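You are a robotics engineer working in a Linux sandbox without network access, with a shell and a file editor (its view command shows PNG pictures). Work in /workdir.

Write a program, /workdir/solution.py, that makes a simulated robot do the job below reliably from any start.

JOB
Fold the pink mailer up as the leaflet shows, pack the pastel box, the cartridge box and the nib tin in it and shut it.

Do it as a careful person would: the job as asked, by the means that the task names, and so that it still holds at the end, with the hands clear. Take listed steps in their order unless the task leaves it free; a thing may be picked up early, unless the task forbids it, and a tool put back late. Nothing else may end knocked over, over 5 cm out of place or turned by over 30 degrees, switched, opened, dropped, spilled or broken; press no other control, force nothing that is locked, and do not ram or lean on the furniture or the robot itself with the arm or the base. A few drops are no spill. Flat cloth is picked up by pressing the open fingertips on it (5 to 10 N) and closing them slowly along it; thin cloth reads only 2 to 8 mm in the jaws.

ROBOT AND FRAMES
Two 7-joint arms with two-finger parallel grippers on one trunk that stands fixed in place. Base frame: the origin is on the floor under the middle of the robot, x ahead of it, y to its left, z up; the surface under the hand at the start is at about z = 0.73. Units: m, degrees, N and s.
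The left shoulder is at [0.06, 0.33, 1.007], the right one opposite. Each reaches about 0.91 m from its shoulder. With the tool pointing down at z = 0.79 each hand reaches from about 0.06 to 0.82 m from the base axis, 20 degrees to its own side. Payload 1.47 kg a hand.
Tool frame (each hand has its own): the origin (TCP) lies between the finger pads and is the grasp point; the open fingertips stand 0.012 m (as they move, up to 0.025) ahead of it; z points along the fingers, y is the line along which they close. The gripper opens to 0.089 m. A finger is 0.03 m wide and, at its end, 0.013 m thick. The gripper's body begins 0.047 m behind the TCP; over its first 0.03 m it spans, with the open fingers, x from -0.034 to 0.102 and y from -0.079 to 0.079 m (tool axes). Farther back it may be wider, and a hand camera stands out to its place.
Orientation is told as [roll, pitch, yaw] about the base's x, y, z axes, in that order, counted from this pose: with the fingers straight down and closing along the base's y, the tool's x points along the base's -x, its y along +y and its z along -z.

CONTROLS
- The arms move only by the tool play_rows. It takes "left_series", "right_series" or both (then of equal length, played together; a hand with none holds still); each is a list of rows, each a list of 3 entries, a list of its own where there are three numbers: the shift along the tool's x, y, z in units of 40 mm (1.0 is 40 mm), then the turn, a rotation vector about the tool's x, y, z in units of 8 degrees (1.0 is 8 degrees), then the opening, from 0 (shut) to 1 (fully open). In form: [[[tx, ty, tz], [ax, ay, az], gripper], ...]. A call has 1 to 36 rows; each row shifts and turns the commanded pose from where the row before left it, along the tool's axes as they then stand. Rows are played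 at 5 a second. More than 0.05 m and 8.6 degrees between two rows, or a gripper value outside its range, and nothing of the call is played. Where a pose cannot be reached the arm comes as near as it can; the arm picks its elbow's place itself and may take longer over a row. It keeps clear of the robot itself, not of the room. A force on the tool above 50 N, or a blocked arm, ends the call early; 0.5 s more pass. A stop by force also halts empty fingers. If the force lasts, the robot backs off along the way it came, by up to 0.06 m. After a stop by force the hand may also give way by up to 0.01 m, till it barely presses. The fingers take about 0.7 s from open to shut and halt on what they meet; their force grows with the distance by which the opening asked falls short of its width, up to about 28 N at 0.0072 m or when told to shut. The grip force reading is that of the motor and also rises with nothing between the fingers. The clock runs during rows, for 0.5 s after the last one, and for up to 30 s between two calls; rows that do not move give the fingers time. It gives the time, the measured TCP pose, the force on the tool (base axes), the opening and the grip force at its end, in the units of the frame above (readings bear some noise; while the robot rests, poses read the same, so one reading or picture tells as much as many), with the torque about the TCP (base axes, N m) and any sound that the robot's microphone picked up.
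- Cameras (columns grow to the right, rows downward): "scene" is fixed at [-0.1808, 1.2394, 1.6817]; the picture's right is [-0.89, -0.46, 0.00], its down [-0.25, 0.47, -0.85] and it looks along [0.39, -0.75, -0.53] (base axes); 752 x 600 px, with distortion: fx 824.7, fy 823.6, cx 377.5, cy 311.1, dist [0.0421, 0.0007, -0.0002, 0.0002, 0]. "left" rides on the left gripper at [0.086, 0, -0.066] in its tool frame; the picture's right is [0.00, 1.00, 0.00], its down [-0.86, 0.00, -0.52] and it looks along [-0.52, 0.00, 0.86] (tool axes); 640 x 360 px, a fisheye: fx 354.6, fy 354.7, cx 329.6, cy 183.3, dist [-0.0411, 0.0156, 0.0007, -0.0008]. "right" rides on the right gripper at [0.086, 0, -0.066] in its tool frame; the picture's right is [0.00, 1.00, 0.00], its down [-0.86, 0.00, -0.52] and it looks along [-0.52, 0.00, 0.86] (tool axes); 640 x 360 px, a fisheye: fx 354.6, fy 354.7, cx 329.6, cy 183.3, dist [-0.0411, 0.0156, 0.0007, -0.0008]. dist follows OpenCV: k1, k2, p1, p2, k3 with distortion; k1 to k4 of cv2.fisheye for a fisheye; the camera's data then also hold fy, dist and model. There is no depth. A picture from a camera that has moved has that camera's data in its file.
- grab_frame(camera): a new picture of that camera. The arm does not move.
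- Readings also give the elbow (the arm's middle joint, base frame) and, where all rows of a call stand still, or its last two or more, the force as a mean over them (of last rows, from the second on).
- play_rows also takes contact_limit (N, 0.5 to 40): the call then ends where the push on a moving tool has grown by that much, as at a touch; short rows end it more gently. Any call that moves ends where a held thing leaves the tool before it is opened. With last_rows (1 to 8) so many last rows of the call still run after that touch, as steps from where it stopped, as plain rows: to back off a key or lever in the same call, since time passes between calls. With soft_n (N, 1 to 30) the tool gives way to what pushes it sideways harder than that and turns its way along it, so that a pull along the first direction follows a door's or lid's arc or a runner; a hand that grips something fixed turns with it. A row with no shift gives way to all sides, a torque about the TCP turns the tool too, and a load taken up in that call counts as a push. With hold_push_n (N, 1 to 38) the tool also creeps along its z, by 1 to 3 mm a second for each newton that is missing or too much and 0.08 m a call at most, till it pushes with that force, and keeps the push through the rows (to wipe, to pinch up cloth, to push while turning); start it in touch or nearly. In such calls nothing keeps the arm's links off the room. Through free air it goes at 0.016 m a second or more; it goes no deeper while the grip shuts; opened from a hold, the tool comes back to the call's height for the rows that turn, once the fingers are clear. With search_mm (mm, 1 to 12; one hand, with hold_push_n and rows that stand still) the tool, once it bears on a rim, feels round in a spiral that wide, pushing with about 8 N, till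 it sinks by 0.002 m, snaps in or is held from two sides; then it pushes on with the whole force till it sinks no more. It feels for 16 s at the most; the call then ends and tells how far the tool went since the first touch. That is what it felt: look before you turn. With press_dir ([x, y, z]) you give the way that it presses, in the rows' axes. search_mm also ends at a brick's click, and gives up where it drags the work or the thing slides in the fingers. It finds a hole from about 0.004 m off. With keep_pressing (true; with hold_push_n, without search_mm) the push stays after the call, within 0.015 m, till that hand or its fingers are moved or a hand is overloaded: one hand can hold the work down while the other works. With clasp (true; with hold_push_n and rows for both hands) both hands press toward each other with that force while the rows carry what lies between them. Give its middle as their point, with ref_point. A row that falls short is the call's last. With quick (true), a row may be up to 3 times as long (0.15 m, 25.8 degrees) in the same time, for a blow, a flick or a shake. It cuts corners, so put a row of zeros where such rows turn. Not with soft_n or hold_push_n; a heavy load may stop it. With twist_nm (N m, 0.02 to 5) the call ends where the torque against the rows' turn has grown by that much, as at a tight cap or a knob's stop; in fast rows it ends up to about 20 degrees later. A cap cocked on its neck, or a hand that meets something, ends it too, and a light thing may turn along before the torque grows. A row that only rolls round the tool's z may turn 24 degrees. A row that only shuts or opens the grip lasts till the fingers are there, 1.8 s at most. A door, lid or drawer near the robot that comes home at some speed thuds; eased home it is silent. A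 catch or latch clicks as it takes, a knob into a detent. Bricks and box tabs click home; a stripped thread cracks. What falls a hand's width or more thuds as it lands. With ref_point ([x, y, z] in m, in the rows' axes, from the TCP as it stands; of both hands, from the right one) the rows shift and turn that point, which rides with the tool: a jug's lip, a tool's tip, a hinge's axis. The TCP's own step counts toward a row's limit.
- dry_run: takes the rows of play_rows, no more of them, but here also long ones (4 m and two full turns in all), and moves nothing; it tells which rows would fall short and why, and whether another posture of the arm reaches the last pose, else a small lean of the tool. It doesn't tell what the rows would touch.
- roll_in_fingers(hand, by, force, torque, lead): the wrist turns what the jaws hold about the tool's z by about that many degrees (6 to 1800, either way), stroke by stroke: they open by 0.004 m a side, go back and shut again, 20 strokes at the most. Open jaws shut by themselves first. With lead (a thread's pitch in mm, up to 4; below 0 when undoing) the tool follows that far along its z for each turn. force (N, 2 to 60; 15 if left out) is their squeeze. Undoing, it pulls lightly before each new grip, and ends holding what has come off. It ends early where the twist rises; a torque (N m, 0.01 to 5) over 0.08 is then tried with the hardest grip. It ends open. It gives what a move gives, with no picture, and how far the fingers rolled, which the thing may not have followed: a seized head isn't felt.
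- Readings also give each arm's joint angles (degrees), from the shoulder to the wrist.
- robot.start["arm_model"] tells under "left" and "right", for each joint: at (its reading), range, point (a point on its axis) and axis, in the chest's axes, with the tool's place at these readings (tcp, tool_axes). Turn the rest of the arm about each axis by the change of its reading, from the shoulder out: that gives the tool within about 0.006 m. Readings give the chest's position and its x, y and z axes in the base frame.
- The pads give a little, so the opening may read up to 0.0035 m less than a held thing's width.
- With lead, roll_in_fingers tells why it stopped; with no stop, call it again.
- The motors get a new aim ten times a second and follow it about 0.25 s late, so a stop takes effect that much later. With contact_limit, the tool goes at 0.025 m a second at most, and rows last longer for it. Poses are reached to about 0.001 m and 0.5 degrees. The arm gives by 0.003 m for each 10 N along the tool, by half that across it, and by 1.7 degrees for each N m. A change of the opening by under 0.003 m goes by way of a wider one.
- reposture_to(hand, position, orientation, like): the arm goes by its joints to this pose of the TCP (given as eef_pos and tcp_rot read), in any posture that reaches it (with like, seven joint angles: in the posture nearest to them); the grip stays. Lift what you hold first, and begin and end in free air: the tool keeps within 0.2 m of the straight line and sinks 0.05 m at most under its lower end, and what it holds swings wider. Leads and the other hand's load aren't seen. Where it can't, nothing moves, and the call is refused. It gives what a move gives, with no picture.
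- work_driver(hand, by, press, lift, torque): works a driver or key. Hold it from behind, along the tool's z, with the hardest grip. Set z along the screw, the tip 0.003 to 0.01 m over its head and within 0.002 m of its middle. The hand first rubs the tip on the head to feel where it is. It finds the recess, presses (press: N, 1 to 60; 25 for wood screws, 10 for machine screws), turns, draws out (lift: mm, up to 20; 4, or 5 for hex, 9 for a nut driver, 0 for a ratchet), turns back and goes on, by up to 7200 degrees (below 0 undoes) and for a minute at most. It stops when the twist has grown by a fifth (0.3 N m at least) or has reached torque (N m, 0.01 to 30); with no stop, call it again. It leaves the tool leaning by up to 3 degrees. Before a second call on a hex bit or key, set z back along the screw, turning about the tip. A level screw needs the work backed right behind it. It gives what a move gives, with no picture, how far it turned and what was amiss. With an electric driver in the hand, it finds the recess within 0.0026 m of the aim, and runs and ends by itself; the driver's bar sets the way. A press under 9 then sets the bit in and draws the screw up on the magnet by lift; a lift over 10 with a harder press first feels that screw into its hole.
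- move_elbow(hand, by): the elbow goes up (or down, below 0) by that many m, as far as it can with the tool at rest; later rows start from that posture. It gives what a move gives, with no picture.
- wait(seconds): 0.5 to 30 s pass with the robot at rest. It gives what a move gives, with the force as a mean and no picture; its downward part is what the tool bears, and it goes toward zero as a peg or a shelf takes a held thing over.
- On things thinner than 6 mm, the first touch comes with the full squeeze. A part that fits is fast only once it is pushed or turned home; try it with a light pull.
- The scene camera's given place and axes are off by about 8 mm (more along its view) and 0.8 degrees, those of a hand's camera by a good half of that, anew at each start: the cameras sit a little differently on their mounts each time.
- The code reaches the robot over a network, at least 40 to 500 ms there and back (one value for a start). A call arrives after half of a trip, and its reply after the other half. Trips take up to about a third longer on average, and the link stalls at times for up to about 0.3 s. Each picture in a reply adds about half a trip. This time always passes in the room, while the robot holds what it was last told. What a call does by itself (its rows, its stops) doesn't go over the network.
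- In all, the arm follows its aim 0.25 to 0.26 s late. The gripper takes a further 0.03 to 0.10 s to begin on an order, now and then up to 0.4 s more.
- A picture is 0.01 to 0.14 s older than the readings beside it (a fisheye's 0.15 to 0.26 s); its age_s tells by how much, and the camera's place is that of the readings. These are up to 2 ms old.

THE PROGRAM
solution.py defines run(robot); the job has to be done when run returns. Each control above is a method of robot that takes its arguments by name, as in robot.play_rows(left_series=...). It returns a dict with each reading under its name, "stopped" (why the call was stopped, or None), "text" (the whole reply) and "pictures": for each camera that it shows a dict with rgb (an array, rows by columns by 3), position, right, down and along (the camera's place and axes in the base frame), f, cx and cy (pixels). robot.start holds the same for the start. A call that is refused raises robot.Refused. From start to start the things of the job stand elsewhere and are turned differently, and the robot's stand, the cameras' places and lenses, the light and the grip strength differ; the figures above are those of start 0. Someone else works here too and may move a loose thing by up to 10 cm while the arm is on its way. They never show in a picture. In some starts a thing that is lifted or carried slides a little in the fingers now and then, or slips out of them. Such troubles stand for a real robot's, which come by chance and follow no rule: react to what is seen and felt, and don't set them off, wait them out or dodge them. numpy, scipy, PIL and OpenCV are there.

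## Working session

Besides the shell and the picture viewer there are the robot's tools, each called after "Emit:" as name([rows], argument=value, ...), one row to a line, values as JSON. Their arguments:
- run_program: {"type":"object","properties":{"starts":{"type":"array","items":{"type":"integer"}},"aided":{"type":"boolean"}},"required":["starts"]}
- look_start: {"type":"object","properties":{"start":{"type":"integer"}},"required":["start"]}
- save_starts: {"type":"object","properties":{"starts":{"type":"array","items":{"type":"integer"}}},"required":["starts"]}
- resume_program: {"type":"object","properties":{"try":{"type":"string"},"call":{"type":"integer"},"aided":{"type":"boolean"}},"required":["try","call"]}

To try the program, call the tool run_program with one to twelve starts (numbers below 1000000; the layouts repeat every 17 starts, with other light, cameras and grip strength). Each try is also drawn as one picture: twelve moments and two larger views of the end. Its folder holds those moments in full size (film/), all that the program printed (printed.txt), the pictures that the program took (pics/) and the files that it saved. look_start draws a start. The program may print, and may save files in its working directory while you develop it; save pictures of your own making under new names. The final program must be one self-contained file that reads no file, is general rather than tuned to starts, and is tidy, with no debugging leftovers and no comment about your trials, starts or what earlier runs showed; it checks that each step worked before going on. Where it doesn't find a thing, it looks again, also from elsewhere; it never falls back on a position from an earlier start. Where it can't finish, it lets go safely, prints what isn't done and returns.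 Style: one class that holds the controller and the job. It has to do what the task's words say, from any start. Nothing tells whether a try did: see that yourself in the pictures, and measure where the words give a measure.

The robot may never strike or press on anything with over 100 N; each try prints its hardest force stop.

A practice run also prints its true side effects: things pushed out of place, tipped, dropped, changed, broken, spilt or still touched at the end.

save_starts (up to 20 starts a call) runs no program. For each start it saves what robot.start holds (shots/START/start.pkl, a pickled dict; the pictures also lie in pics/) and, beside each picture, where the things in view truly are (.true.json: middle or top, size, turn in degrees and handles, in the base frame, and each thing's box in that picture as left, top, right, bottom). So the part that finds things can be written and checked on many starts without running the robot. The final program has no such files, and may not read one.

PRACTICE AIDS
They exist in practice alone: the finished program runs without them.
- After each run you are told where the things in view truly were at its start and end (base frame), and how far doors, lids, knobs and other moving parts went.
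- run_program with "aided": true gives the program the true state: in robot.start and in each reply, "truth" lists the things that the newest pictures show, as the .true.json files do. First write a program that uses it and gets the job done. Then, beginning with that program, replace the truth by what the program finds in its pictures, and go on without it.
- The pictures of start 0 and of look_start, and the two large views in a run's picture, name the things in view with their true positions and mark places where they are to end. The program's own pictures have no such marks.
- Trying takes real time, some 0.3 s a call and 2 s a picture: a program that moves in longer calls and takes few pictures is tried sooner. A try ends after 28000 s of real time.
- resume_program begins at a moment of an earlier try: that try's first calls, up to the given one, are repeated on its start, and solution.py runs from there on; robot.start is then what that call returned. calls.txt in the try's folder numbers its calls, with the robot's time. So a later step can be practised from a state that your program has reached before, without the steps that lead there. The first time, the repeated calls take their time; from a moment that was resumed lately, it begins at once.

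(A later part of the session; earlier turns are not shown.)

```bash
cd /workdir; ls; wc -l job.py dev.py; sed -n 1,330p job.py
```

```text
__pycache__
aims
cam.py
core.py
dev.py
geo0.py
grip.py
job.py
job_v1.py
job_v2.py
job_v3.py
job_v4.py
kin.py
lg.sh
lib.py
mont.py
off.py
pics
push.py
runs
rv.py
shots
sim.py
solution.py
st.py
start0
t0.py
t1.py
t2.py
t3.py
t4.py
t5.py
v
 1342 job.py
  108 dev.py
 1450 total
import re
from collections import namedtuple
from itertools import product

import cv2
import numpy as np
from scipy import ndimage
from scipy.optimize import minimize
from scipy.spatial.transform import Rotation

Pose = namedtuple('Pose', 'p R gap step', defaults=(25,))
Frame = namedtuple('Frame', 'origin axes')
Picture = namedtuple('Picture', 'hand lens camera tint kind blush')

HANDS = ('left', 'right')
OTHER = {'left': 'right', 'right': 'left'}
SIDE = {'left': -1, 'right': 1}
SHOULDER = {'left': np.array([60., 330., 0.]), 'right': np.array([60., -330., 0.])}
UP = np.array([0., 0., 1.])
TOOL_DOWN = np.diag([-1., 1., -1.])
OPEN = 88.8
CARD = 2.6

THINGS = {'pastel box': (78, 50, 18), 'cartridge box': (58, 40, 17), 'nib tin': (60, 36, 17)}

# The flat blank in mm: x to its right side, y toward its lid, from the middle of its floor.
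# Each panel has its parent and its outline, which runs anticlockwise and begins with the crease.
PANELS = {
    'floor': (None, [(-88, -49), (88, -49), (88, 49), (-88, 49)]),
    'front wall': ('floor', [(85, -49), (-85, -49), (-85, -104), (-10, -104), (-7, -97), (0, -94), (7, -97), (10, -104),
                             (85, -104)]),
    'back wall': ('floor', [(-85, 49), (85, 49), (85, 104), (-85, 104)]),
    'lid': ('back wall', [(-77.3, 104), (77.3, 104), (77.3, 198.5), (-77.3, 198.5)]),
    'tuck': ('lid', [(-73, 198.5), (73, 198.5), (73, 228), (70.5, 238), (63, 245.5), (53, 248), (-53, 248), (-63, 245.5),
                     (-70.5, 238), (-73, 228)]),
    'right front ear': ('front wall', [(85, -51.5), (85, -102), (106, -100.5), (130, -85), (130, -56), (126, -52)]),
    'right back ear': ('back wall', [(85, 102), (85, 51.5), (126, 52), (130, 56), (130, 85), (106, 100.5)]),
    'right outer wall': ('floor', [(88, 50), (88, -50), (143, -50), (143, 50)]),
    'right wall top': ('right outer wall', [(143, 46.5), (143, -46.5), (150, -46.5), (150, 46.5)]),
    'right inner wall': ('right wall top', [(150, 46.5), (150, -46.5), (203.5, -43), (203.5, -10), (205.5, -9), (205.5, 9),
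                                            (203.5, 10), (203.5, 43)]),
    'right wing': ('lid', [(77.3, 192), (77.3, 107), (92, 110), (107, 124), (123.5, 148), (123.5, 177)])}
PANELS.update({name.replace('right', 'left'):
               (parent.replace('right', 'left'), [(-x, y) for x, y in ring[1::-1] + ring[:1:-1]])
               for name, (parent, ring) in PANELS.items() if 'right' in name})
HALF_OUTLINE = [(85, -104), (85, -102), (106, -100.5), (130, -85), (130, -51), (143, -50), (150, -46.5), (203.5, -43),
                (203.5, 43), (150, 46.5), (143, 50), (130, 51), (130, 85), (106, 100.5), (85, 103), (77.3, 107),
                (92, 110), (107, 124), (123.5, 148), (123.5, 177), (77.3, 192), (73, 198.5), (73, 228), (67, 242),
                (53, 248)]
OUTLINE = np.array(HALF_OUTLINE + [(-x, y) for x, y in HALF_OUTLINE[::-1]])
# Where a finger can push the blank: x, y, the middle heading of the push and how far it may stray from that.
PINS = [(145, 57.3, 225, 45), (145, -57.3, 135, 45), (112, 108, 182, 42), (92.3, 198.8, 216, 36), (183, 51.5, 266, 10),
        (183, -51.5, 94, 10), (45, -110.8, 90, 10), (30, 254.8, 270, 10), (218.5, 28, 180, 10), (218.5, -28, 180, 10)]
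BALANCE = 49j
GYRATION = 122
CELL = 4
MAP_CORNER = 100 - 800j
MAP_SHAPE = (250, 400)
MAP = MAP_CORNER + CELL * (np.arange(MAP_SHAPE[0])[:, None] + 0.5 + 1j * (np.arange(MAP_SHAPE[1]) + 0.5))


def require(condition, trouble):
    if not condition:
        raise RuntimeError(trouble)


def vec(*values):
    return np.array(values, float)


def cos(angle):
    return np.cos(np.radians(angle))


def sin(angle):
    return np.sin(np.radians(angle))


def heading(angle):
    return vec(cos(angle), sin(angle), 0)


def azimuth(v):
    return np.degrees(np.arctan2(v[1], v[0]))


def wrap(angle):
    return (angle + 180) % 360 - 180


def flat(v):
    """A point or direction as a complex number in the table's plane."""
    return complex(v[0], v[1])


def turn(axis, angle):
    return Rotation.from_rotvec(np.asarray(axis, float) * angle, degrees=True).as_matrix()


def rotvec(R):
    return Rotation.from_matrix(R).as_rotvec(degrees=True)


def ahead(gap):
    """How far the fingertips stand ahead of the TCP at this opening."""
    return np.sqrt(55 ** 2 - (gap / 2 - 8.9) ** 2) - 29.85


def tip(pose):
    return pose.p + pose.R[:, 2] * ahead(pose.gap)


def shifted(pose, by, step=25):
    return Pose(pose.p + by, pose.R, pose.gap, step)


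def point(frame, *local):
    return frame.origin + frame.axes @ vec(*local)


def inner(frame, x, y, angle):
    """A frame that stands at (x, y) of another, turned by the angle."""
    return Frame(point(frame, x, y, 0), frame.axes @ turn(UP, angle))


def stance(frame, spot, camera, lean=(0, 0), gap=0, part=(0, 0), step=25):
    """The pose that puts a part of the fingertips (an offset from their middle) on a spot of the frame.

    camera is the heading of the camera's side, lean how far the wrist leans toward the frame's x and y.
    """
    side, up = frame.axes @ heading(camera), frame.axes[:, 2]
    tilt = turn(np.cross(up, frame.axes @ vec(*lean, 0)), 1)
    R = tilt @ np.stack([side, np.cross(side, up), -up], 1)
    return Pose(point(frame, *spot) - tilt @ frame.axes @ vec(*part, 0) - R[:, 2] * ahead(gap), R, gap, step)


def swung(pose, hinge, angle, step=25):
    """The pose carried round a crease: the frame's y axis, turning from its x toward its z."""
    spin, pivot = turn(np.cross(hinge.axes[:, 0], hinge.axes[:, 2]), angle), point(hinge, 0, 0, CARD / 2)
    return Pose(pivot + spin @ (pose.p - pivot), spin @ pose.R, pose.gap, step)


def on_flap(angle, length, depth):
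    """Where an upright finger's inner edge stands to hold a flap at this angle, reaching so deep past its end."""
    reach = (length * cos(angle), length * sin(angle) - depth) if angle < 90 else \
        ((length - depth) * cos(angle), (length - depth) * sin(angle))
    return reach[0] + CARD / 2 * sin(angle), 0, reach[1] + CARD / 2 * (1 - cos(angle))


def along_outline(corners, spacing):
    """Evenly spaced points round a polygon, as complex numbers."""
    ring = np.r_[corners, corners[:1]] @ (1, 1j)
    run = np.r_[0, np.cumsum(abs(np.diff(ring)))]
    return np.interp(np.arange(0, run[-1], spacing), run, ring)


def footprint(frame, outline, margin=0):
    """The cells of the map that an outline in this frame covers, or comes within the margin of."""
    cells = (flat(frame.origin) + flat(frame.axes[:, 0]) * (outline @ (1, 1j)) - MAP_CORNER) / CELL
    mask = cv2.fillPoly(np.zeros(MAP_SHAPE, np.uint8), [np.c_[cells.imag, cells.real].astype(np.int32)], 1)
    return distances(mask > 0) <= margin


def sample_map(chart, spots):
    cells = (np.asarray(spots) - MAP_CORNER) / CELL
    return chart[np.clip(cells.real.astype(int), 0, MAP_SHAPE[0] - 1), np.clip(cells.imag.astype(int), 0, MAP_SHAPE[1] - 1)]


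def distances(mask):
    return CELL * ndimage.distance_transform_edt(~mask)


def base_of(name):
    return vec((1, 1), (1, -1), (-1, -1), (-1, 1)) * THINGS[name][:2] / 2


def edge_marks(spacing):
    """Points along all panels' edges: each one's panel, its place and the edge's direction."""
    marks = []
    for number, (_, ring) in enumerate(PANELS.values()):
        for a, b in zip(ring, ring[1:] + ring[:1]):
            edge = vec(*b, 0) - vec(*a, 0)
            count = max(1, round(np.linalg.norm(edge) / spacing))
            marks += [(number, vec(*a, 0) + edge * (k + 0.5) / count, edge / np.linalg.norm(edge)) for k in range(count)]
    return [np.array(column) for column in zip(*marks)]


MARK_PANEL, MARK_PLACE, MARK_WAY = edge_marks(5)


def panel_frames(box, folds):
    """The origins and axes that carry the flat panels to their places, for these angles of the creases."""
    frames = {None: Frame(point(box, 0, 0, CARD / 2), box.axes)}
    for name, (parent, ring) in PANELS.items():
        start, crease = vec(*ring[0], 0), vec(*ring[1], 0) - vec(*ring[0], 0)
        frames[name] = frames[parent]
        if folds.get(name):
            spin = turn(crease / np.linalg.norm(crease), folds[name])
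            frames[name] = Frame(point(frames[parent], *(start - spin @ start)), frames[parent].axes @ spin)
    return Frame(*(np.array(column[1:]) for column in zip(*frames.values())))


def project(picture, mount, points):
    """The pixels of points in a hand's fisheye, whose mount is off by this shift and turn."""
    f, fy, cx, cy, dist = picture.lens
    seen = ((points - picture.camera.origin) @ picture.camera.axes - mount[:3]) @ turn(mount[3:], 1)
    radius = np.hypot(seen[..., 0], seen[..., 1]) + 1e-9
    angle = np.arctan2(radius, seen[..., 2])
    angle *= np.polyval([*dist[::-1], 1], np.minimum(angle, 1.4) ** 2)
    return seen[..., :2] * (angle / radius)[..., None] * (f, fy) + (cx, cy)


def mark_pixels(picture, mount, frames, ahead_by=0):
    """Where the edge marks show, each on the face turned to the camera, and which face that is."""
    facing = np.sign(((picture.camera.origin - frames.origin) * frames.axes[:, :, 2]).sum(1))[MARK_PANEL]
    places = MARK_PLACE + ahead_by * MARK_WAY + np.outer(facing, UP * CARD / 2)
    return project(picture, mount, frames.origin[MARK_PANEL] + np.einsum('nij,nj->ni', frames.axes[MARK_PANEL], places)), facing


def silhouette(picture, pixels):
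    mask = np.zeros(picture.kind.shape, np.uint8)
    for number in range(len(PANELS)):
        cv2.fillPoly(mask, [np.round(8 * pixels[MARK_PANEL == number]).astype(np.int32)], 1, shift=3)
    return mask


def sample(image, pixels, order=0):
    return ndimage.map_coordinates(image, [pixels[..., 1], pixels[..., 0]], order=order)


def match_edges(picture, mount, frames, reach):
    """Pairs marks on the mailer's silhouette with steps from pink to wood: gives the marks, normals and pixels."""
    pixels, facing = mark_pixels(picture, mount, frames)
    way = mark_pixels(picture, mount, frames, 1)[0] - pixels
    normals = way[:, ::-1] * (-1, 1) * (facing / np.linalg.norm(way, axis=1))[:, None]
    mask = silhouette(picture, pixels)
    marks = np.flatnonzero(sum(sample(mask, pixels + k * normals) for k in (2.5, 4, 6)) == 0)
    offsets = np.arange(-reach - 6, reach + 7)
    lines = pixels[marks, None] + offsets[:, None] * normals[marks, None]
    kind, blush = sample(picture.kind, lines), sample(picture.blush, lines, 1)
    slope = np.maximum(0, np.roll(blush, 1, 1) - np.roll(blush, -1, 1))
    step = (np.roll(kind, 3, 1) > 0) & (np.roll(kind, -5, 1) < 0) & (abs(offsets) <= reach)
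    merit = step * slope * (1 - 0.5 * (offsets / reach) ** 2)
    around = slope ** 2 * (abs(offsets - offsets[merit.argmax(1), None]) <= 2)
    found = merit.max(1, initial=0) > 0
    marks, shift = marks[found], around[found] @ offsets / around[found].sum(1)
    return marks, normals[marks], pixels[marks] + shift[:, None] * normals[marks]


def coloured(picture, name):
    """The pixels that have a thing's colour."""
    red, blue, light = np.moveaxis(picture.tint, -1, 0)
    return {'pastel box': (blue > 0.45) & (red < -0.26) & (light > -1.2),
            'cartridge box': (red > -0.33) & ((blue < -0.28) | (red < -0.11) & (blue < 0.2) & (light > 0.3)) & (red < 0.05),
            'nib tin': (red < -0.44) & (blue < 0.27) & (light > -1)}[name]


def pushes():
    """Each push of the blank: the finger's spot, its way in, the push's direction and the blank's turn per mm."""
    found = []
    for x, y, middle, spread in PINS:
        for angle in np.linspace(middle - spread, middle + spread, 2 * (spread // 10) + 1):
            push = np.array([complex(x, y), complex(cos(middle), sin(middle)), complex(cos(angle), sin(angle))])
            found += [push, -push.conj()]
    spot, inward, direction = np.array(found).T
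    return spot, inward, direction, ((spot - BALANCE).conj() * direction).imag / GYRATION ** 2


def pushed(middle, yaw, direction, curve, length):
    """Where a push leaves the blank's middle of balance, and its yaw in radians."""
    swing = curve * length
    return middle + direction * np.exp(1j * (yaw + swing / 2)) * length * np.sinc(swing / 2 / np.pi), yaw + swing


class MailerJob:
    def __init__(self, robot):
        self.robot = robot
        self.reply = robot.start
        self.aim = {hand: self.measured(hand) for hand in HANDS}
        self.table = Frame(vec(0, 0, 730), np.eye(3))
        self.wood = {}
        self.mount = {hand: np.zeros(6) for hand in HANDS}
        self.box = None
        self.folds = {}
        self.things = {}
        self.parked = set()
        self.busy = set()
        self.load = {}
        self.clicks = 0
        self.lid_lean = 6

    # Controller

    def measured(self, hand):
        R = Rotation.from_euler('xyz', self.reply[hand + '_tcp_rot'], degrees=True).as_matrix() @ TOOL_DOWN
        return Pose(1000 * vec(*self.reply[hand + '_eef_pos']), R, 1000 * self.reply[hand + '_finger_gap'])

    def force(self, hand):
        return vec(*self.reply.get(hand + '_mean force', self.reply[hand + '_contact_force']))

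    def route(self, hand, poses, swing=6):
        """One pose a row, from the present aim through the given poses."""
        path = [self.aim[hand]]
        for goal in poses:
            start = path[-1]
            spin = rotvec(start.R.T @ goal.R)
            rows = max(np.linalg.norm(goal.p - start.p) / goal.step, np.linalg.norm(spin) / swing)
            rows = max(1, int(np.ceil(rows - 1e-3)))
            path += [Pose(start.p + (goal.p - start.p) * k / rows, start.R @ turn(spin, k / rows), goal.gap, goal.step)
                     for k in range(1, rows + 1)]
        return path[1:]

    def rows(self, hand, path):
        return [[(a.R.T @ (b.p - a.p) / 40).tolist(), (rotvec(a.R.T @ b.R) / 8).tolist(),
                 float(np.clip(b.gap / OPEN, 0, 1))] for a, b in zip([self.aim[hand]] + path, path)]

    def send(self, hand, path, **options):
        """Plays the rows; gives why they ended early, if they did."""
        self.reply = self.robot.play_rows(**{hand + '_series': self.rows(hand, path)}, **options)
        stopped = self.reply['stopped']
        self.clicks += 'click' in self.reply['text']
        if stopped:
            self.aim[OTHER[hand]] = self.measured(OTHER[hand])._replace(gap=self.aim[OTHER[hand]].gap)
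        if stopped or 'short by' in self.reply['text']:
            self.aim[hand] = self.measured(hand)._replace(gap=path[-1].gap)
            return stopped or 'out of reach'
        self.aim[hand] = path[-1]
        return None

    def move(self, hand, *poses, swing=6, rest=0, **options):
```

```bash
cd /workdir; sed -n 330,700p job.py
```

```text
    def move(self, hand, *poses, swing=6, rest=0, **options):
        """Moves through the poses; gives None, or why the hand did not get there.

        Card that slides off a finger ends a call and slackens both hands, so then both take up their aims again.
        """
        path = self.route(hand, poses, swing)
        path += [path[-1]] * rest
        for _ in range(12):
            holding = self.aim[OTHER[hand]]
            trouble = self.send(hand, path[:36], **options)
            row = re.search(r'row (\d+).*left the tool', self.reply['text'])
            if row:
                self.send(OTHER[hand], self.route(OTHER[hand], [holding._replace(step=5)]))
                path = self.route(hand, path[min(int(row[1]), len(path)) - 1:], swing)
            if hand in self.load and abs(self.measured(hand).gap - self.load[hand]) > 6:
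                del self.load[hand]
                return 'dropped'
            if row:
                continue
            if trouble or len(path) <= 36:
                return trouble
            path = path[36:]
        return 'stopped again and again'

    def home(self, hand, pose):
        """Goes to a pose in free air by the joints, in the arm's natural posture."""
        outward = azimuth(pose.p - SHOULDER[hand])
        like = [SIDE[hand] * outward, 10, 0, 120, 0, 50, -SIDE[hand] * wrap(azimuth(pose.R[:, 0]) - outward)]
        angles = Rotation.from_matrix(pose.R @ TOOL_DOWN).as_euler('xyz', degrees=True)
        self.reply = self.robot.reposture_to(hand=hand, position=(pose.p / 1000).tolist(),
                                             orientation=angles.tolist(), like=like)
        self.aim[hand] = pose._replace(gap=self.aim[hand].gap)

    def upright(self, hand, pose, height):
        axis = np.cross(pose.R[:, 2], -UP)
        R = turn(axis / max(np.linalg.norm(axis), 1e-9), np.degrees(np.arccos(min(1, -pose.R[2, 2])))) @ pose.R
        spot = tip(pose)
        spot[2] = max(spot[2], self.table.origin[2] + height)
        reach = (spot - SHOULDER[hand]) * (1, 1, 0)
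        spot -= reach * max(0, 1 - (700 - max(0, spot[2] - 830) / 3) / np.linalg.norm(reach))
        return Pose(spot + UP * ahead(pose.gap), R, pose.gap, 50)

    def fly(self, hand, goal, height, later=0, rest=0):
        """Rises to the height, turns the way that the wrist allows, crosses over and eases down to the goal."""
        a, b = self.upright(hand, self.aim[hand], height), self.upright(hand, goal, height)
        out_a, out_b = azimuth(a.p - SHOULDER[hand]), azimuth(b.p - SHOULDER[hand])
        twist = -SIDE[hand] * self.reply[hand + '_joint angles'][6]
        twist += wrap(azimuth(a.R[:, 0]) - out_a - twist)
        spin = wrap(azimuth(b.R[:, 0]) + later - out_b) - later - twist + wrap(out_b - out_a)
        rows = int(max(1, np.ceil(abs(spin) / 22), np.ceil(np.linalg.norm(b.p - a.p) / 50)))
        across = [Pose(a.p + (b.p - a.p) * k / rows, turn(UP, spin * k / rows) @ a.R, goal.gap, 50)
                  for k in range(1, rows + 1)]
        drop = tip(b)[2] - tip(goal)[2]
        down = [shifted(goal, UP * rise, 45) for rise in (drop, 70, 40, 20, 7, 0) if rise <= drop + 1e-6]
        return self.move(hand, a, a, *across, *down, swing=22.5, rest=rest, quick=True)

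    def land(self, hand, pose, sink):
        """The poses that set the fingers down gently and push them in by sink, without a sideways thrust."""
        back = heading(azimuth(SHOULDER[hand] - pose.p))
        return [shifted(pose, 5 * UP, 8), shifted(pose, -2 * UP, 2), shifted(pose, (0.3 * back - UP) * sink, 2.5)]

    def hold(self, hand, pose, height, push=28):
        """Pins the card to the table with the shut fingers."""
        self.busy.add(hand)
        self.fly(hand, shifted(pose, -100 * pose.R[:, 2]), height)
        self.move(hand, shifted(pose, -20 * pose.R[:, 2], 20), *self.land(hand, pose, 5), rest=1)
        for tries in range(6):
            felt = self.force(hand)
            if tries > 1 and abs(felt[2] - push) < 5:
                break
            more = vec(felt[0] / 4, felt[1] / 4, (felt[2] - push) / 3)
            self.move(hand, shifted(self.aim[hand], np.clip(more, -6, 6), 2.5), rest=1)

    def dwell(self, seconds):
        """A crease takes its set only if it is held for a while."""
        self.reply = self.robot.wait(seconds=seconds)

    def press(self, hand, toward, newtons, give=0.4, most=12):
        """Moves on toward something till it pushes back with this force; tells whether it does."""
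        for _ in range(6):
            missing = newtons + self.force(hand) @ toward
            if abs(missing) < max(1, 0.2 * newtons):
                return True
            more = np.clip(missing * give, -3, min(3, most))
            most -= more
            if abs(more) < 0.2 or self.move(hand, shifted(self.aim[hand], toward * more, 1.5), rest=2):
                break
        return False

    # Seeing

    def picture(self, hand):
        return self.develop(hand, self.robot.grab_frame(camera=hand)['pictures'][hand])

    def develop(self, hand, shot):
        """Tells each pixel's tint against the table's wood, and whether it is pink (1), wood (-1) or neither."""
        rgb = shot['rgb'].astype(np.float32) + 4
        red, green, blue = np.moveaxis(np.log(cv2.GaussianBlur(rgb, (0, 0), 0.8)), -1, 0)
        tint = np.dstack([red - green, blue - green, green])
        if hand not in self.wood:
            self.wood[hand] = np.median(tint[(red - blue > 0.35) & (green - blue > 0.12) & (red - green > 0.08)], 0)
        tint -= self.wood[hand]
        lit = tint[..., 2] > -1.1
        pink = lit & (abs(tint[..., 0] - 0.15) < 0.25) & (abs(tint[..., 1] - 0.39) < 0.19)
        wood = lit & (abs(tint[..., 0] - 0.03) < 0.14) & (abs(tint[..., 1]) < 0.18)
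        camera = Frame(1000 * vec(*shot['position']), np.c_[shot['right'], shot['down'], shot['along']])
        return Picture(hand, [shot[key] for key in ('f', 'fy', 'cx', 'cy', 'dist')], camera, tint,
                       pink.astype(np.int8) - wood, rgb[..., 2] - rgb[..., 1] * np.exp(self.wood[hand][1]))

    def from_above(self, picture, image, height=0):
        """An image of the picture's size, laid out on the map of the table."""
        spots = np.dstack([MAP.real, MAP.imag, np.full(MAP_SHAPE, self.table.origin[2] + height)])
        return sample(image, project(picture, self.mount[picture.hand], spots))

    def agreement(self, pictures, box, folds):
        """How many more pink pixels than wood pixels the mailer would cover."""
        frames = panel_frames(box, folds)
        return sum(int(p.kind[silhouette(p, mark_pixels(p, self.mount[p.hand], frames)[0]) > 0].sum()) for p in pictures)

    def search(self, pictures, guesses):
        """The mailer's rough place: the best that a climb from any of the guesses (x, y, yaw) leads to."""
        def climb(guess, rounds):
            return minimize(lambda place: -self.agreement(pictures, inner(self.table, *place), self.folds), guess,
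                            method='Nelder-Mead', options={'maxfev': rounds, 'xatol': 1, 'fatol': 50, 'initial_simplex':
                                                           guess + np.r_[np.zeros((1, 3)), np.diag([30, 30, 12])]})
        best = min((climb(vec(*guess), 45) for guess in guesses), key=lambda result: result.fun)
        return inner(self.table, *climb(best.x, 120).x)

    def fit(self, sittings, slack=None, calibrate=False):
        """Fits the mailer's edges to pictures; gives the share of found edges that agree, and its place's doubt in mm.

        Each sitting is a rough place and the pictures taken of it there; the last one tells where it is now.
        slack holds how many degrees each crease may be off. With calibrate, the cameras' mounts are fitted too.
        """
        slack = slack or {}
        places = [(*box.origin[:2], azimuth(box.axes[:, 0])) for box, _ in sittings]
        state = np.r_[self.mount['left'], self.mount['right'], [self.folds.get(name, 0) for name in slack], np.ravel(places)]
        expected = np.r_[np.zeros(12), state[12:]]
        spread = np.r_[([4] * 3 + [0.45] * 3) * 2, list(slack.values()), [15, 15, 6] * len(places)]
        free = np.arange(0 if calibrate else 12, len(state))

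        def views(state):
            folds = {**self.folds, **dict(zip(slack, state[12:]))}
            for place, (_, pictures) in zip(state[12 + len(slack):].reshape(-1, 3), sittings):
                frames = panel_frames(inner(self.table, *place), folds)
                yield from ((p, state[:12].reshape(2, 6)[HANDS.index(p.hand)], frames) for p in pictures)

        def misses(state):
            return np.concatenate([((mark_pixels(*view)[0][marks] - pixels) * normals).sum(1)
                                   for view, (marks, normals, pixels) in zip(views(state), matches)])
        for reach in (18, 14, 10, 7, 5, 4, 4):
            matches = [match_edges(*view, reach) for view in views(state)]
            miss = misses(state)
            slopes = np.stack([misses(state + 0.1 * (np.arange(len(state)) == k)) - miss for k in free], 1) / 0.1
            step = np.zeros(len(free))
            for _ in range(4):
                weight = 1 / (1 + ((miss + slopes @ step) * 5 / reach) ** 2)
                doubt = np.linalg.inv((slopes.T * weight) @ slopes + np.diag(spread[free] ** -2.))
                step = -doubt @ ((slopes.T * weight) @ miss + ((state - expected) / spread ** 2)[free])
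            state[free] += step
        self.mount = dict(zip(HANDS, state[:12].reshape(2, 6)))
        self.folds.update(zip(slack, state[12:]))
        self.box = inner(self.table, *state[-3:])
        self.debug = state, matches, misses(state), np.sqrt(np.diag(doubt))
        matches = [match_edges(*view, 14) for view in views(state)]
        miss = misses(state)
        return (abs(miss) < 2).sum() / (len(miss) + 1), np.sqrt(np.diag(doubt)[-3:] @ (1, 1, 2))

    def find_thing(self, pictures, name, likeness=0.75):
        """A thing's frame on the table, from the coloured patch that is most like its silhouette; None if none is."""
        size = vec(*THINGS[name])
        corners = np.array([(x, y, z) for x, y in base_of(name) for z in (0, size[2])])
        best = likeness, None
        for picture in pictures:
            mask = cv2.morphologyEx(coloured(picture, name).astype(np.uint8), cv2.MORPH_CLOSE, np.ones((5, 5), np.uint8))
            count, labels = cv2.connectedComponents(mask)
            spread = self.from_above(picture, labels, size[2])
            for label in np.flatnonzero(abs(np.bincount(spread.ravel()) * CELL ** 2 / size[0] / size[1] - 1.35) < 0.7):
                hull = cv2.convexHull(np.argwhere(labels == label)[:, ::-1].astype(np.float32))
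                middle = MAP[spread == label].mean()

                def unlikeness(place):
                    frame = inner(self.table, *place)
                    pixels = project(picture, self.mount[picture.hand], frame.origin + corners @ frame.axes.T)
                    outline = cv2.convexHull(pixels.astype(np.float32))
                    shared = cv2.intersectConvexConvex(hull, outline)[0]
                    return -shared / (cv2.contourArea(hull) + cv2.contourArea(outline) - shared)
                guess = min((vec(middle.real, middle.imag, yaw) for yaw in range(0, 180, 10)), key=unlikeness)
                result = minimize(unlikeness, guess, method='Nelder-Mead', options={
                    'xatol': 0.1, 'initial_simplex': guess + np.r_[np.zeros((1, 3)), np.diag([4, 4, 6])]})
                if -result.fun > best[0]:
                    best = -result.fun, inner(self.table, *result.x)
        self.debug = best[0]
        return best[1]

    def snap(self, hand, pose, height):
        """Takes a picture from this pose, with the fingers open and the hand at rest."""
        self.fly(hand, pose._replace(gap=OPEN), height, rest=2)
        return self.picture(hand)

    def circle(self, middle, height):
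        """Three pairs of pictures of the table round a spot, each pair with the hands turned another way."""
        pairs = []
        for along, camera in ((-170, 180), (0, 90), (70, 0)):
            for hand in HANDS:
                spot = (np.clip(middle.real + along, 310, 570), middle.imag - 175 * SIDE[hand], height)
                self.fly(hand, stance(self.table, spot, -SIDE[hand] * camera, gap=OPEN), height, rest=2)
            pairs.append([self.picture(hand) for hand in HANDS])
        return pairs

    def find_blank(self, pictures):
        """The flat blank's rough place, wherever it lies."""
        labels, count = ndimage.label(sum(self.from_above(p, p.kind) for p in pictures) > 0)
        require(count, 'the mailer is not to be seen')
        middle = MAP[labels == 1 + np.bincount(labels.ravel())[1:].argmax()].mean()
        origins = {yaw: middle - BALANCE * flat(heading(yaw)) for yaw in range(0, 360, 45)}
        return self.search(pictures, [(origin.real, origin.imag, yaw) for yaw, origin in origins.items()])

    def calibrate(self, middle, height):
        """Finds the flat blank, and by it how the cameras truly sit on the hands; gives the pictures."""
        for _ in range(3):
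            pairs = self.circle(middle, height)
            guess = self.find_blank(pairs[0] + pairs[1])
            sittings = [(self.search(pair, [(*guess.origin[:2], azimuth(guess.axes[:, 0]))]), pair) for pair in pairs]
            share, doubt = self.fit(sittings, calibrate=True)
            if share > 0.8 and doubt < 2:
                return sum(pairs, [])
            self.mount = {hand: np.zeros(6) for hand in HANDS}
            middle, height = (middle + flat(guess.origin)) / 2, 300
        raise RuntimeError('the flat mailer was not found')

    def bare_table(self, pictures, height):
        """The cells of the map where most pictures show wood or the blank at this height."""
        blank, votes = footprint(self.box, OUTLINE, 40), 0
        for picture in pictures:
            dark = ndimage.label(picture.tint[..., 2] < -0.8)[0]
            fingers = ndimage.binary_dilation(np.isin(dark, dark[-1][dark[-1] > 0]), iterations=4)
            kind = self.from_above(picture, picture.kind, height)
            votes += self.from_above(picture, ~fingers, height) * np.where((kind < 0) | (kind > 0) & blank, 1, -1)
        return votes > 0

    def survey(self):
        """Finds the blank and the things, the table's front edge and all that stands in the way on it."""
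        pictures = self.calibrate(500 - 65j, 300)
        for name in THINGS:
            self.things[name] = self.find_thing(pictures, name) or self.seek(name)
        table = ndimage.binary_opening(self.bare_table(pictures, 0), np.ones((4, 4)))
        self.edge = np.median(MAP.real[table.argmax(0), 0][abs(MAP.imag[0] + 65) < 300]) - CELL / 2
        free = self.bare_table(pictures, 8) | (MAP.real < self.edge + 24) | footprint(self.box, OUTLINE)
        for name, frame in self.things.items():
            free |= footprint(frame, base_of(name), 16)
        self.blocked = ndimage.binary_opening(~free, np.ones((3, 3)))

    def seek(self, name, near=None):
        """Looks for a thing near where it was, and then all over the table."""
        spots = [] if near is None else [('left', near)]
        spots += [(hand, complex(x, -y * SIDE[hand])) for hand in HANDS for y in (100, 340) for x in (400, 620)]
        for hand, spot in spots:
            if hand in self.busy:
                continue
            frame = self.find_thing([self.overlook(hand, spot)], name)
            if frame:
                return frame
        raise RuntimeError(f'the {name} was not found')

    def overlook(self, hand, spot, height=280):
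        """A picture of the table round a spot, from high on the hand's own side."""
        reach = spot - 90j * SIDE[hand] - flat(SHOULDER[hand])
        spot = flat(SHOULDER[hand]) + reach * np.clip(abs(reach), 300, 590) / abs(reach)
        self.make_way(OTHER[hand])
        return self.snap(hand, stance(self.table, (spot.real, spot.imag, height), -90 * SIDE[hand]), height)

    def make_way(self, hand):
        """Takes an idle hand far to its own side."""
        rest = stance(self.table, (400, -430 * SIDE[hand], 280), -90 * SIDE[hand], gap=OPEN)
        if hand not in self.busy and np.linalg.norm(self.aim[hand].p - rest.p) > 20:
            self.fly(hand, rest, 280)

    def locate(self, hand, creases=(), y=-70):
        """Looks at the mailer from beside it: measures these creases and corrects its place."""
        for lift in (0, 60, 110):
            pose = stance(self.half(hand), (140 + lift / 3, y, 185 + lift), y / 2)
            pictures = [self.snap(hand, pose, 110)]
            guess = self.box
            for name in creases:
                self.folds[name] = max(self.folds[name] + np.arange(-120, 16, 5), key=lambda angle: self.agreement(
                    pictures, guess, {**self.folds, name: max(angle, -20)}) - 4 * abs(angle - self.folds[name]))
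            if lift:
                guess = self.search(pictures, [(*guess.origin[:2], azimuth(guess.axes[:, 0]))])
            share, doubt = self.fit([(guess, pictures)], {name: 8 for name in self.folds})
            if share > 0.7 and doubt < 2.5:
                return
            self.box = guess
        raise RuntimeError('the mailer was lost from sight')

    # Carrying the things

    def grip_pose(self, frame, size, grip, gap, rise=0, step=25):
        """The jaws across a thing's upper part; grip is their place along it and their lean along and across it."""
        along, lean, roll = grip
        height = max(size[2] - 8, 3 + 15 * sin(abs(lean)) + (size[1] / 2 + 20) * sin(abs(roll)))
        return stance(frame, (along, 0, height + rise), 0, (lean, roll), gap, step=step)

    def strain(self, hand, pose):
        """By how much a pose at the table overtaxes the arm or crowds the room, roughly in mm."""
        wrist = flat(tip(pose) - 295 * pose.R[:, 2] - SHOULDER[hand])
        twist = wrap(azimuth(pose.R[:, 0]) - np.angle(wrist, True))
        lens = flat(pose.p + pose.R @ (100, 0, -70))
        crowded = 40 - self.clearance(np.array(lens)) if lens.real > pose.p[0] + 30 else 0
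        return sum(max(0, excess) for excess in (abs(wrist) - 685, 270 - abs(wrist), 2 * (abs(twist) - 150), crowded))

    def reckon_room(self, without=None):
        blocked = self.blocked.copy()
        for name, frame in self.things.items():
            if name != without:
                blocked |= footprint(frame, base_of(name))
        self.room = distances(blocked)

    def parking(self, name, hand):
        """How well each cell of the map suits for a thing to wait in while the mailer is folded: 0 at best."""
        self.reckon_room(name)
        margins = [self.clearance(MAP + 30) - 46, self.clearance(MAP - 30) - 46, self.room - 60, MAP.real - self.edge - 80,
                   distances(footprint(self.box, OUTLINE)) - 70, sample_map(distances(self.blocked), MAP - 100j) - 30]
        for arm in {'left', hand}:
            reach = abs(MAP - 40j - flat(SHOULDER[arm]))
            margins += [685 - reach, reach - 320]
        apart = np.minimum(abs(MAP - self.site), abs(MAP - self.bench)) - 295
        return np.minimum(0, np.min(margins, 0)) + np.minimum(0, apart) * (1 if hand == 'left' else 0.02)

    def packing_grip(self, name):
        """The thing's frame, turned the better way for the grip by which it is packed, that grip and its strain."""
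        size = THINGS[name]
        grip = size[0] / 2 - 20, 12, 0
        return min(((frame, grip, self.strain('left', self.grip_pose(frame, size, grip, OPEN)))
                    for frame in (inner(self.things[name], 0, 0, flip) for flip in (0, 180))), key=lambda option: option[2])

    def plan_parking(self, name):
        """The hand, the frames from and to, and the grip that move a thing out of the way with the least strain."""
        size, options = THINGS[name], []
        for hand in HANDS:
            merit = self.parking(name, hand) - 0.01 * abs(MAP - flat(self.things[name].origin))
            spot = MAP.ravel()[merit.argmax()]
            for flip, yaw, lean, roll in product((0, 180), (-90, 90), (0, 12, -12, 22, -22, 30, -30), (0, 8, -8)):
                ends = inner(self.things[name], 0, 0, flip), inner(self.table, spot.real, spot.imag, yaw)
                cost = sum(self.strain(hand, self.grip_pose(end, size, (0, lean, roll), OPEN)) for end in ends)
                options.append((cost + 0.3 * abs(lean) + 2 * abs(roll) + 50 * (hand == 'right'), hand, *ends, (0, lean, roll)))
        return min(options, key=lambda option: option[0])[1:]

    def pick(self, hand, name, frame, grip, height):
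        """Looks at a thing from close above and grips it; tells whether it is in the fingers."""
        size = THINGS[name]
        above = self.grip_pose(frame, size, (grip[0], 0, 0), OPEN, 105)
        if self.strain(hand, above) > 0:
            above = self.grip_pose(frame, size, grip, OPEN, 105)
        seen = self.find_thing([self.snap(hand, above, height)], name)
        self.things[name] = seen or self.seek(name, flat(frame.origin))
        twist = wrap(2 * (azimuth(self.things[name].axes[:, 0]) - azimuth(frame.axes[:, 0]))) / 2
        if not seen or np.linalg.norm(seen.origin - frame.origin) > 20 or abs(twist) > 15:
            return False
        frame = Frame(seen.origin, frame.axes @ turn(UP, twist))
        self.move(hand, self.grip_pose(frame, size, grip, size[1] + 22, 60), self.grip_pose(frame, size, grip, size[1] + 22, 20))
        if not self.move(hand, self.grip_pose(frame, size, grip, size[1] + 22, step=5), contact_limit=8):
            self.move(hand, *(self.grip_pose(frame, size, grip, size[1] + slack) for slack in (8, -12)), rest=3)
            self.load[hand] = size[1]
            self.move(hand, shifted(self.aim[hand], 8 * UP, 8), shifted(self.aim[hand], 40 * UP, 16))
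            if hand in self.load:
                return True
        self.move(hand, shifted(self.aim[hand]._replace(gap=size[1] + 22), 60 * UP, 15))
        return False

    def set_down(self, hand, frame, size, grip, rise):
```

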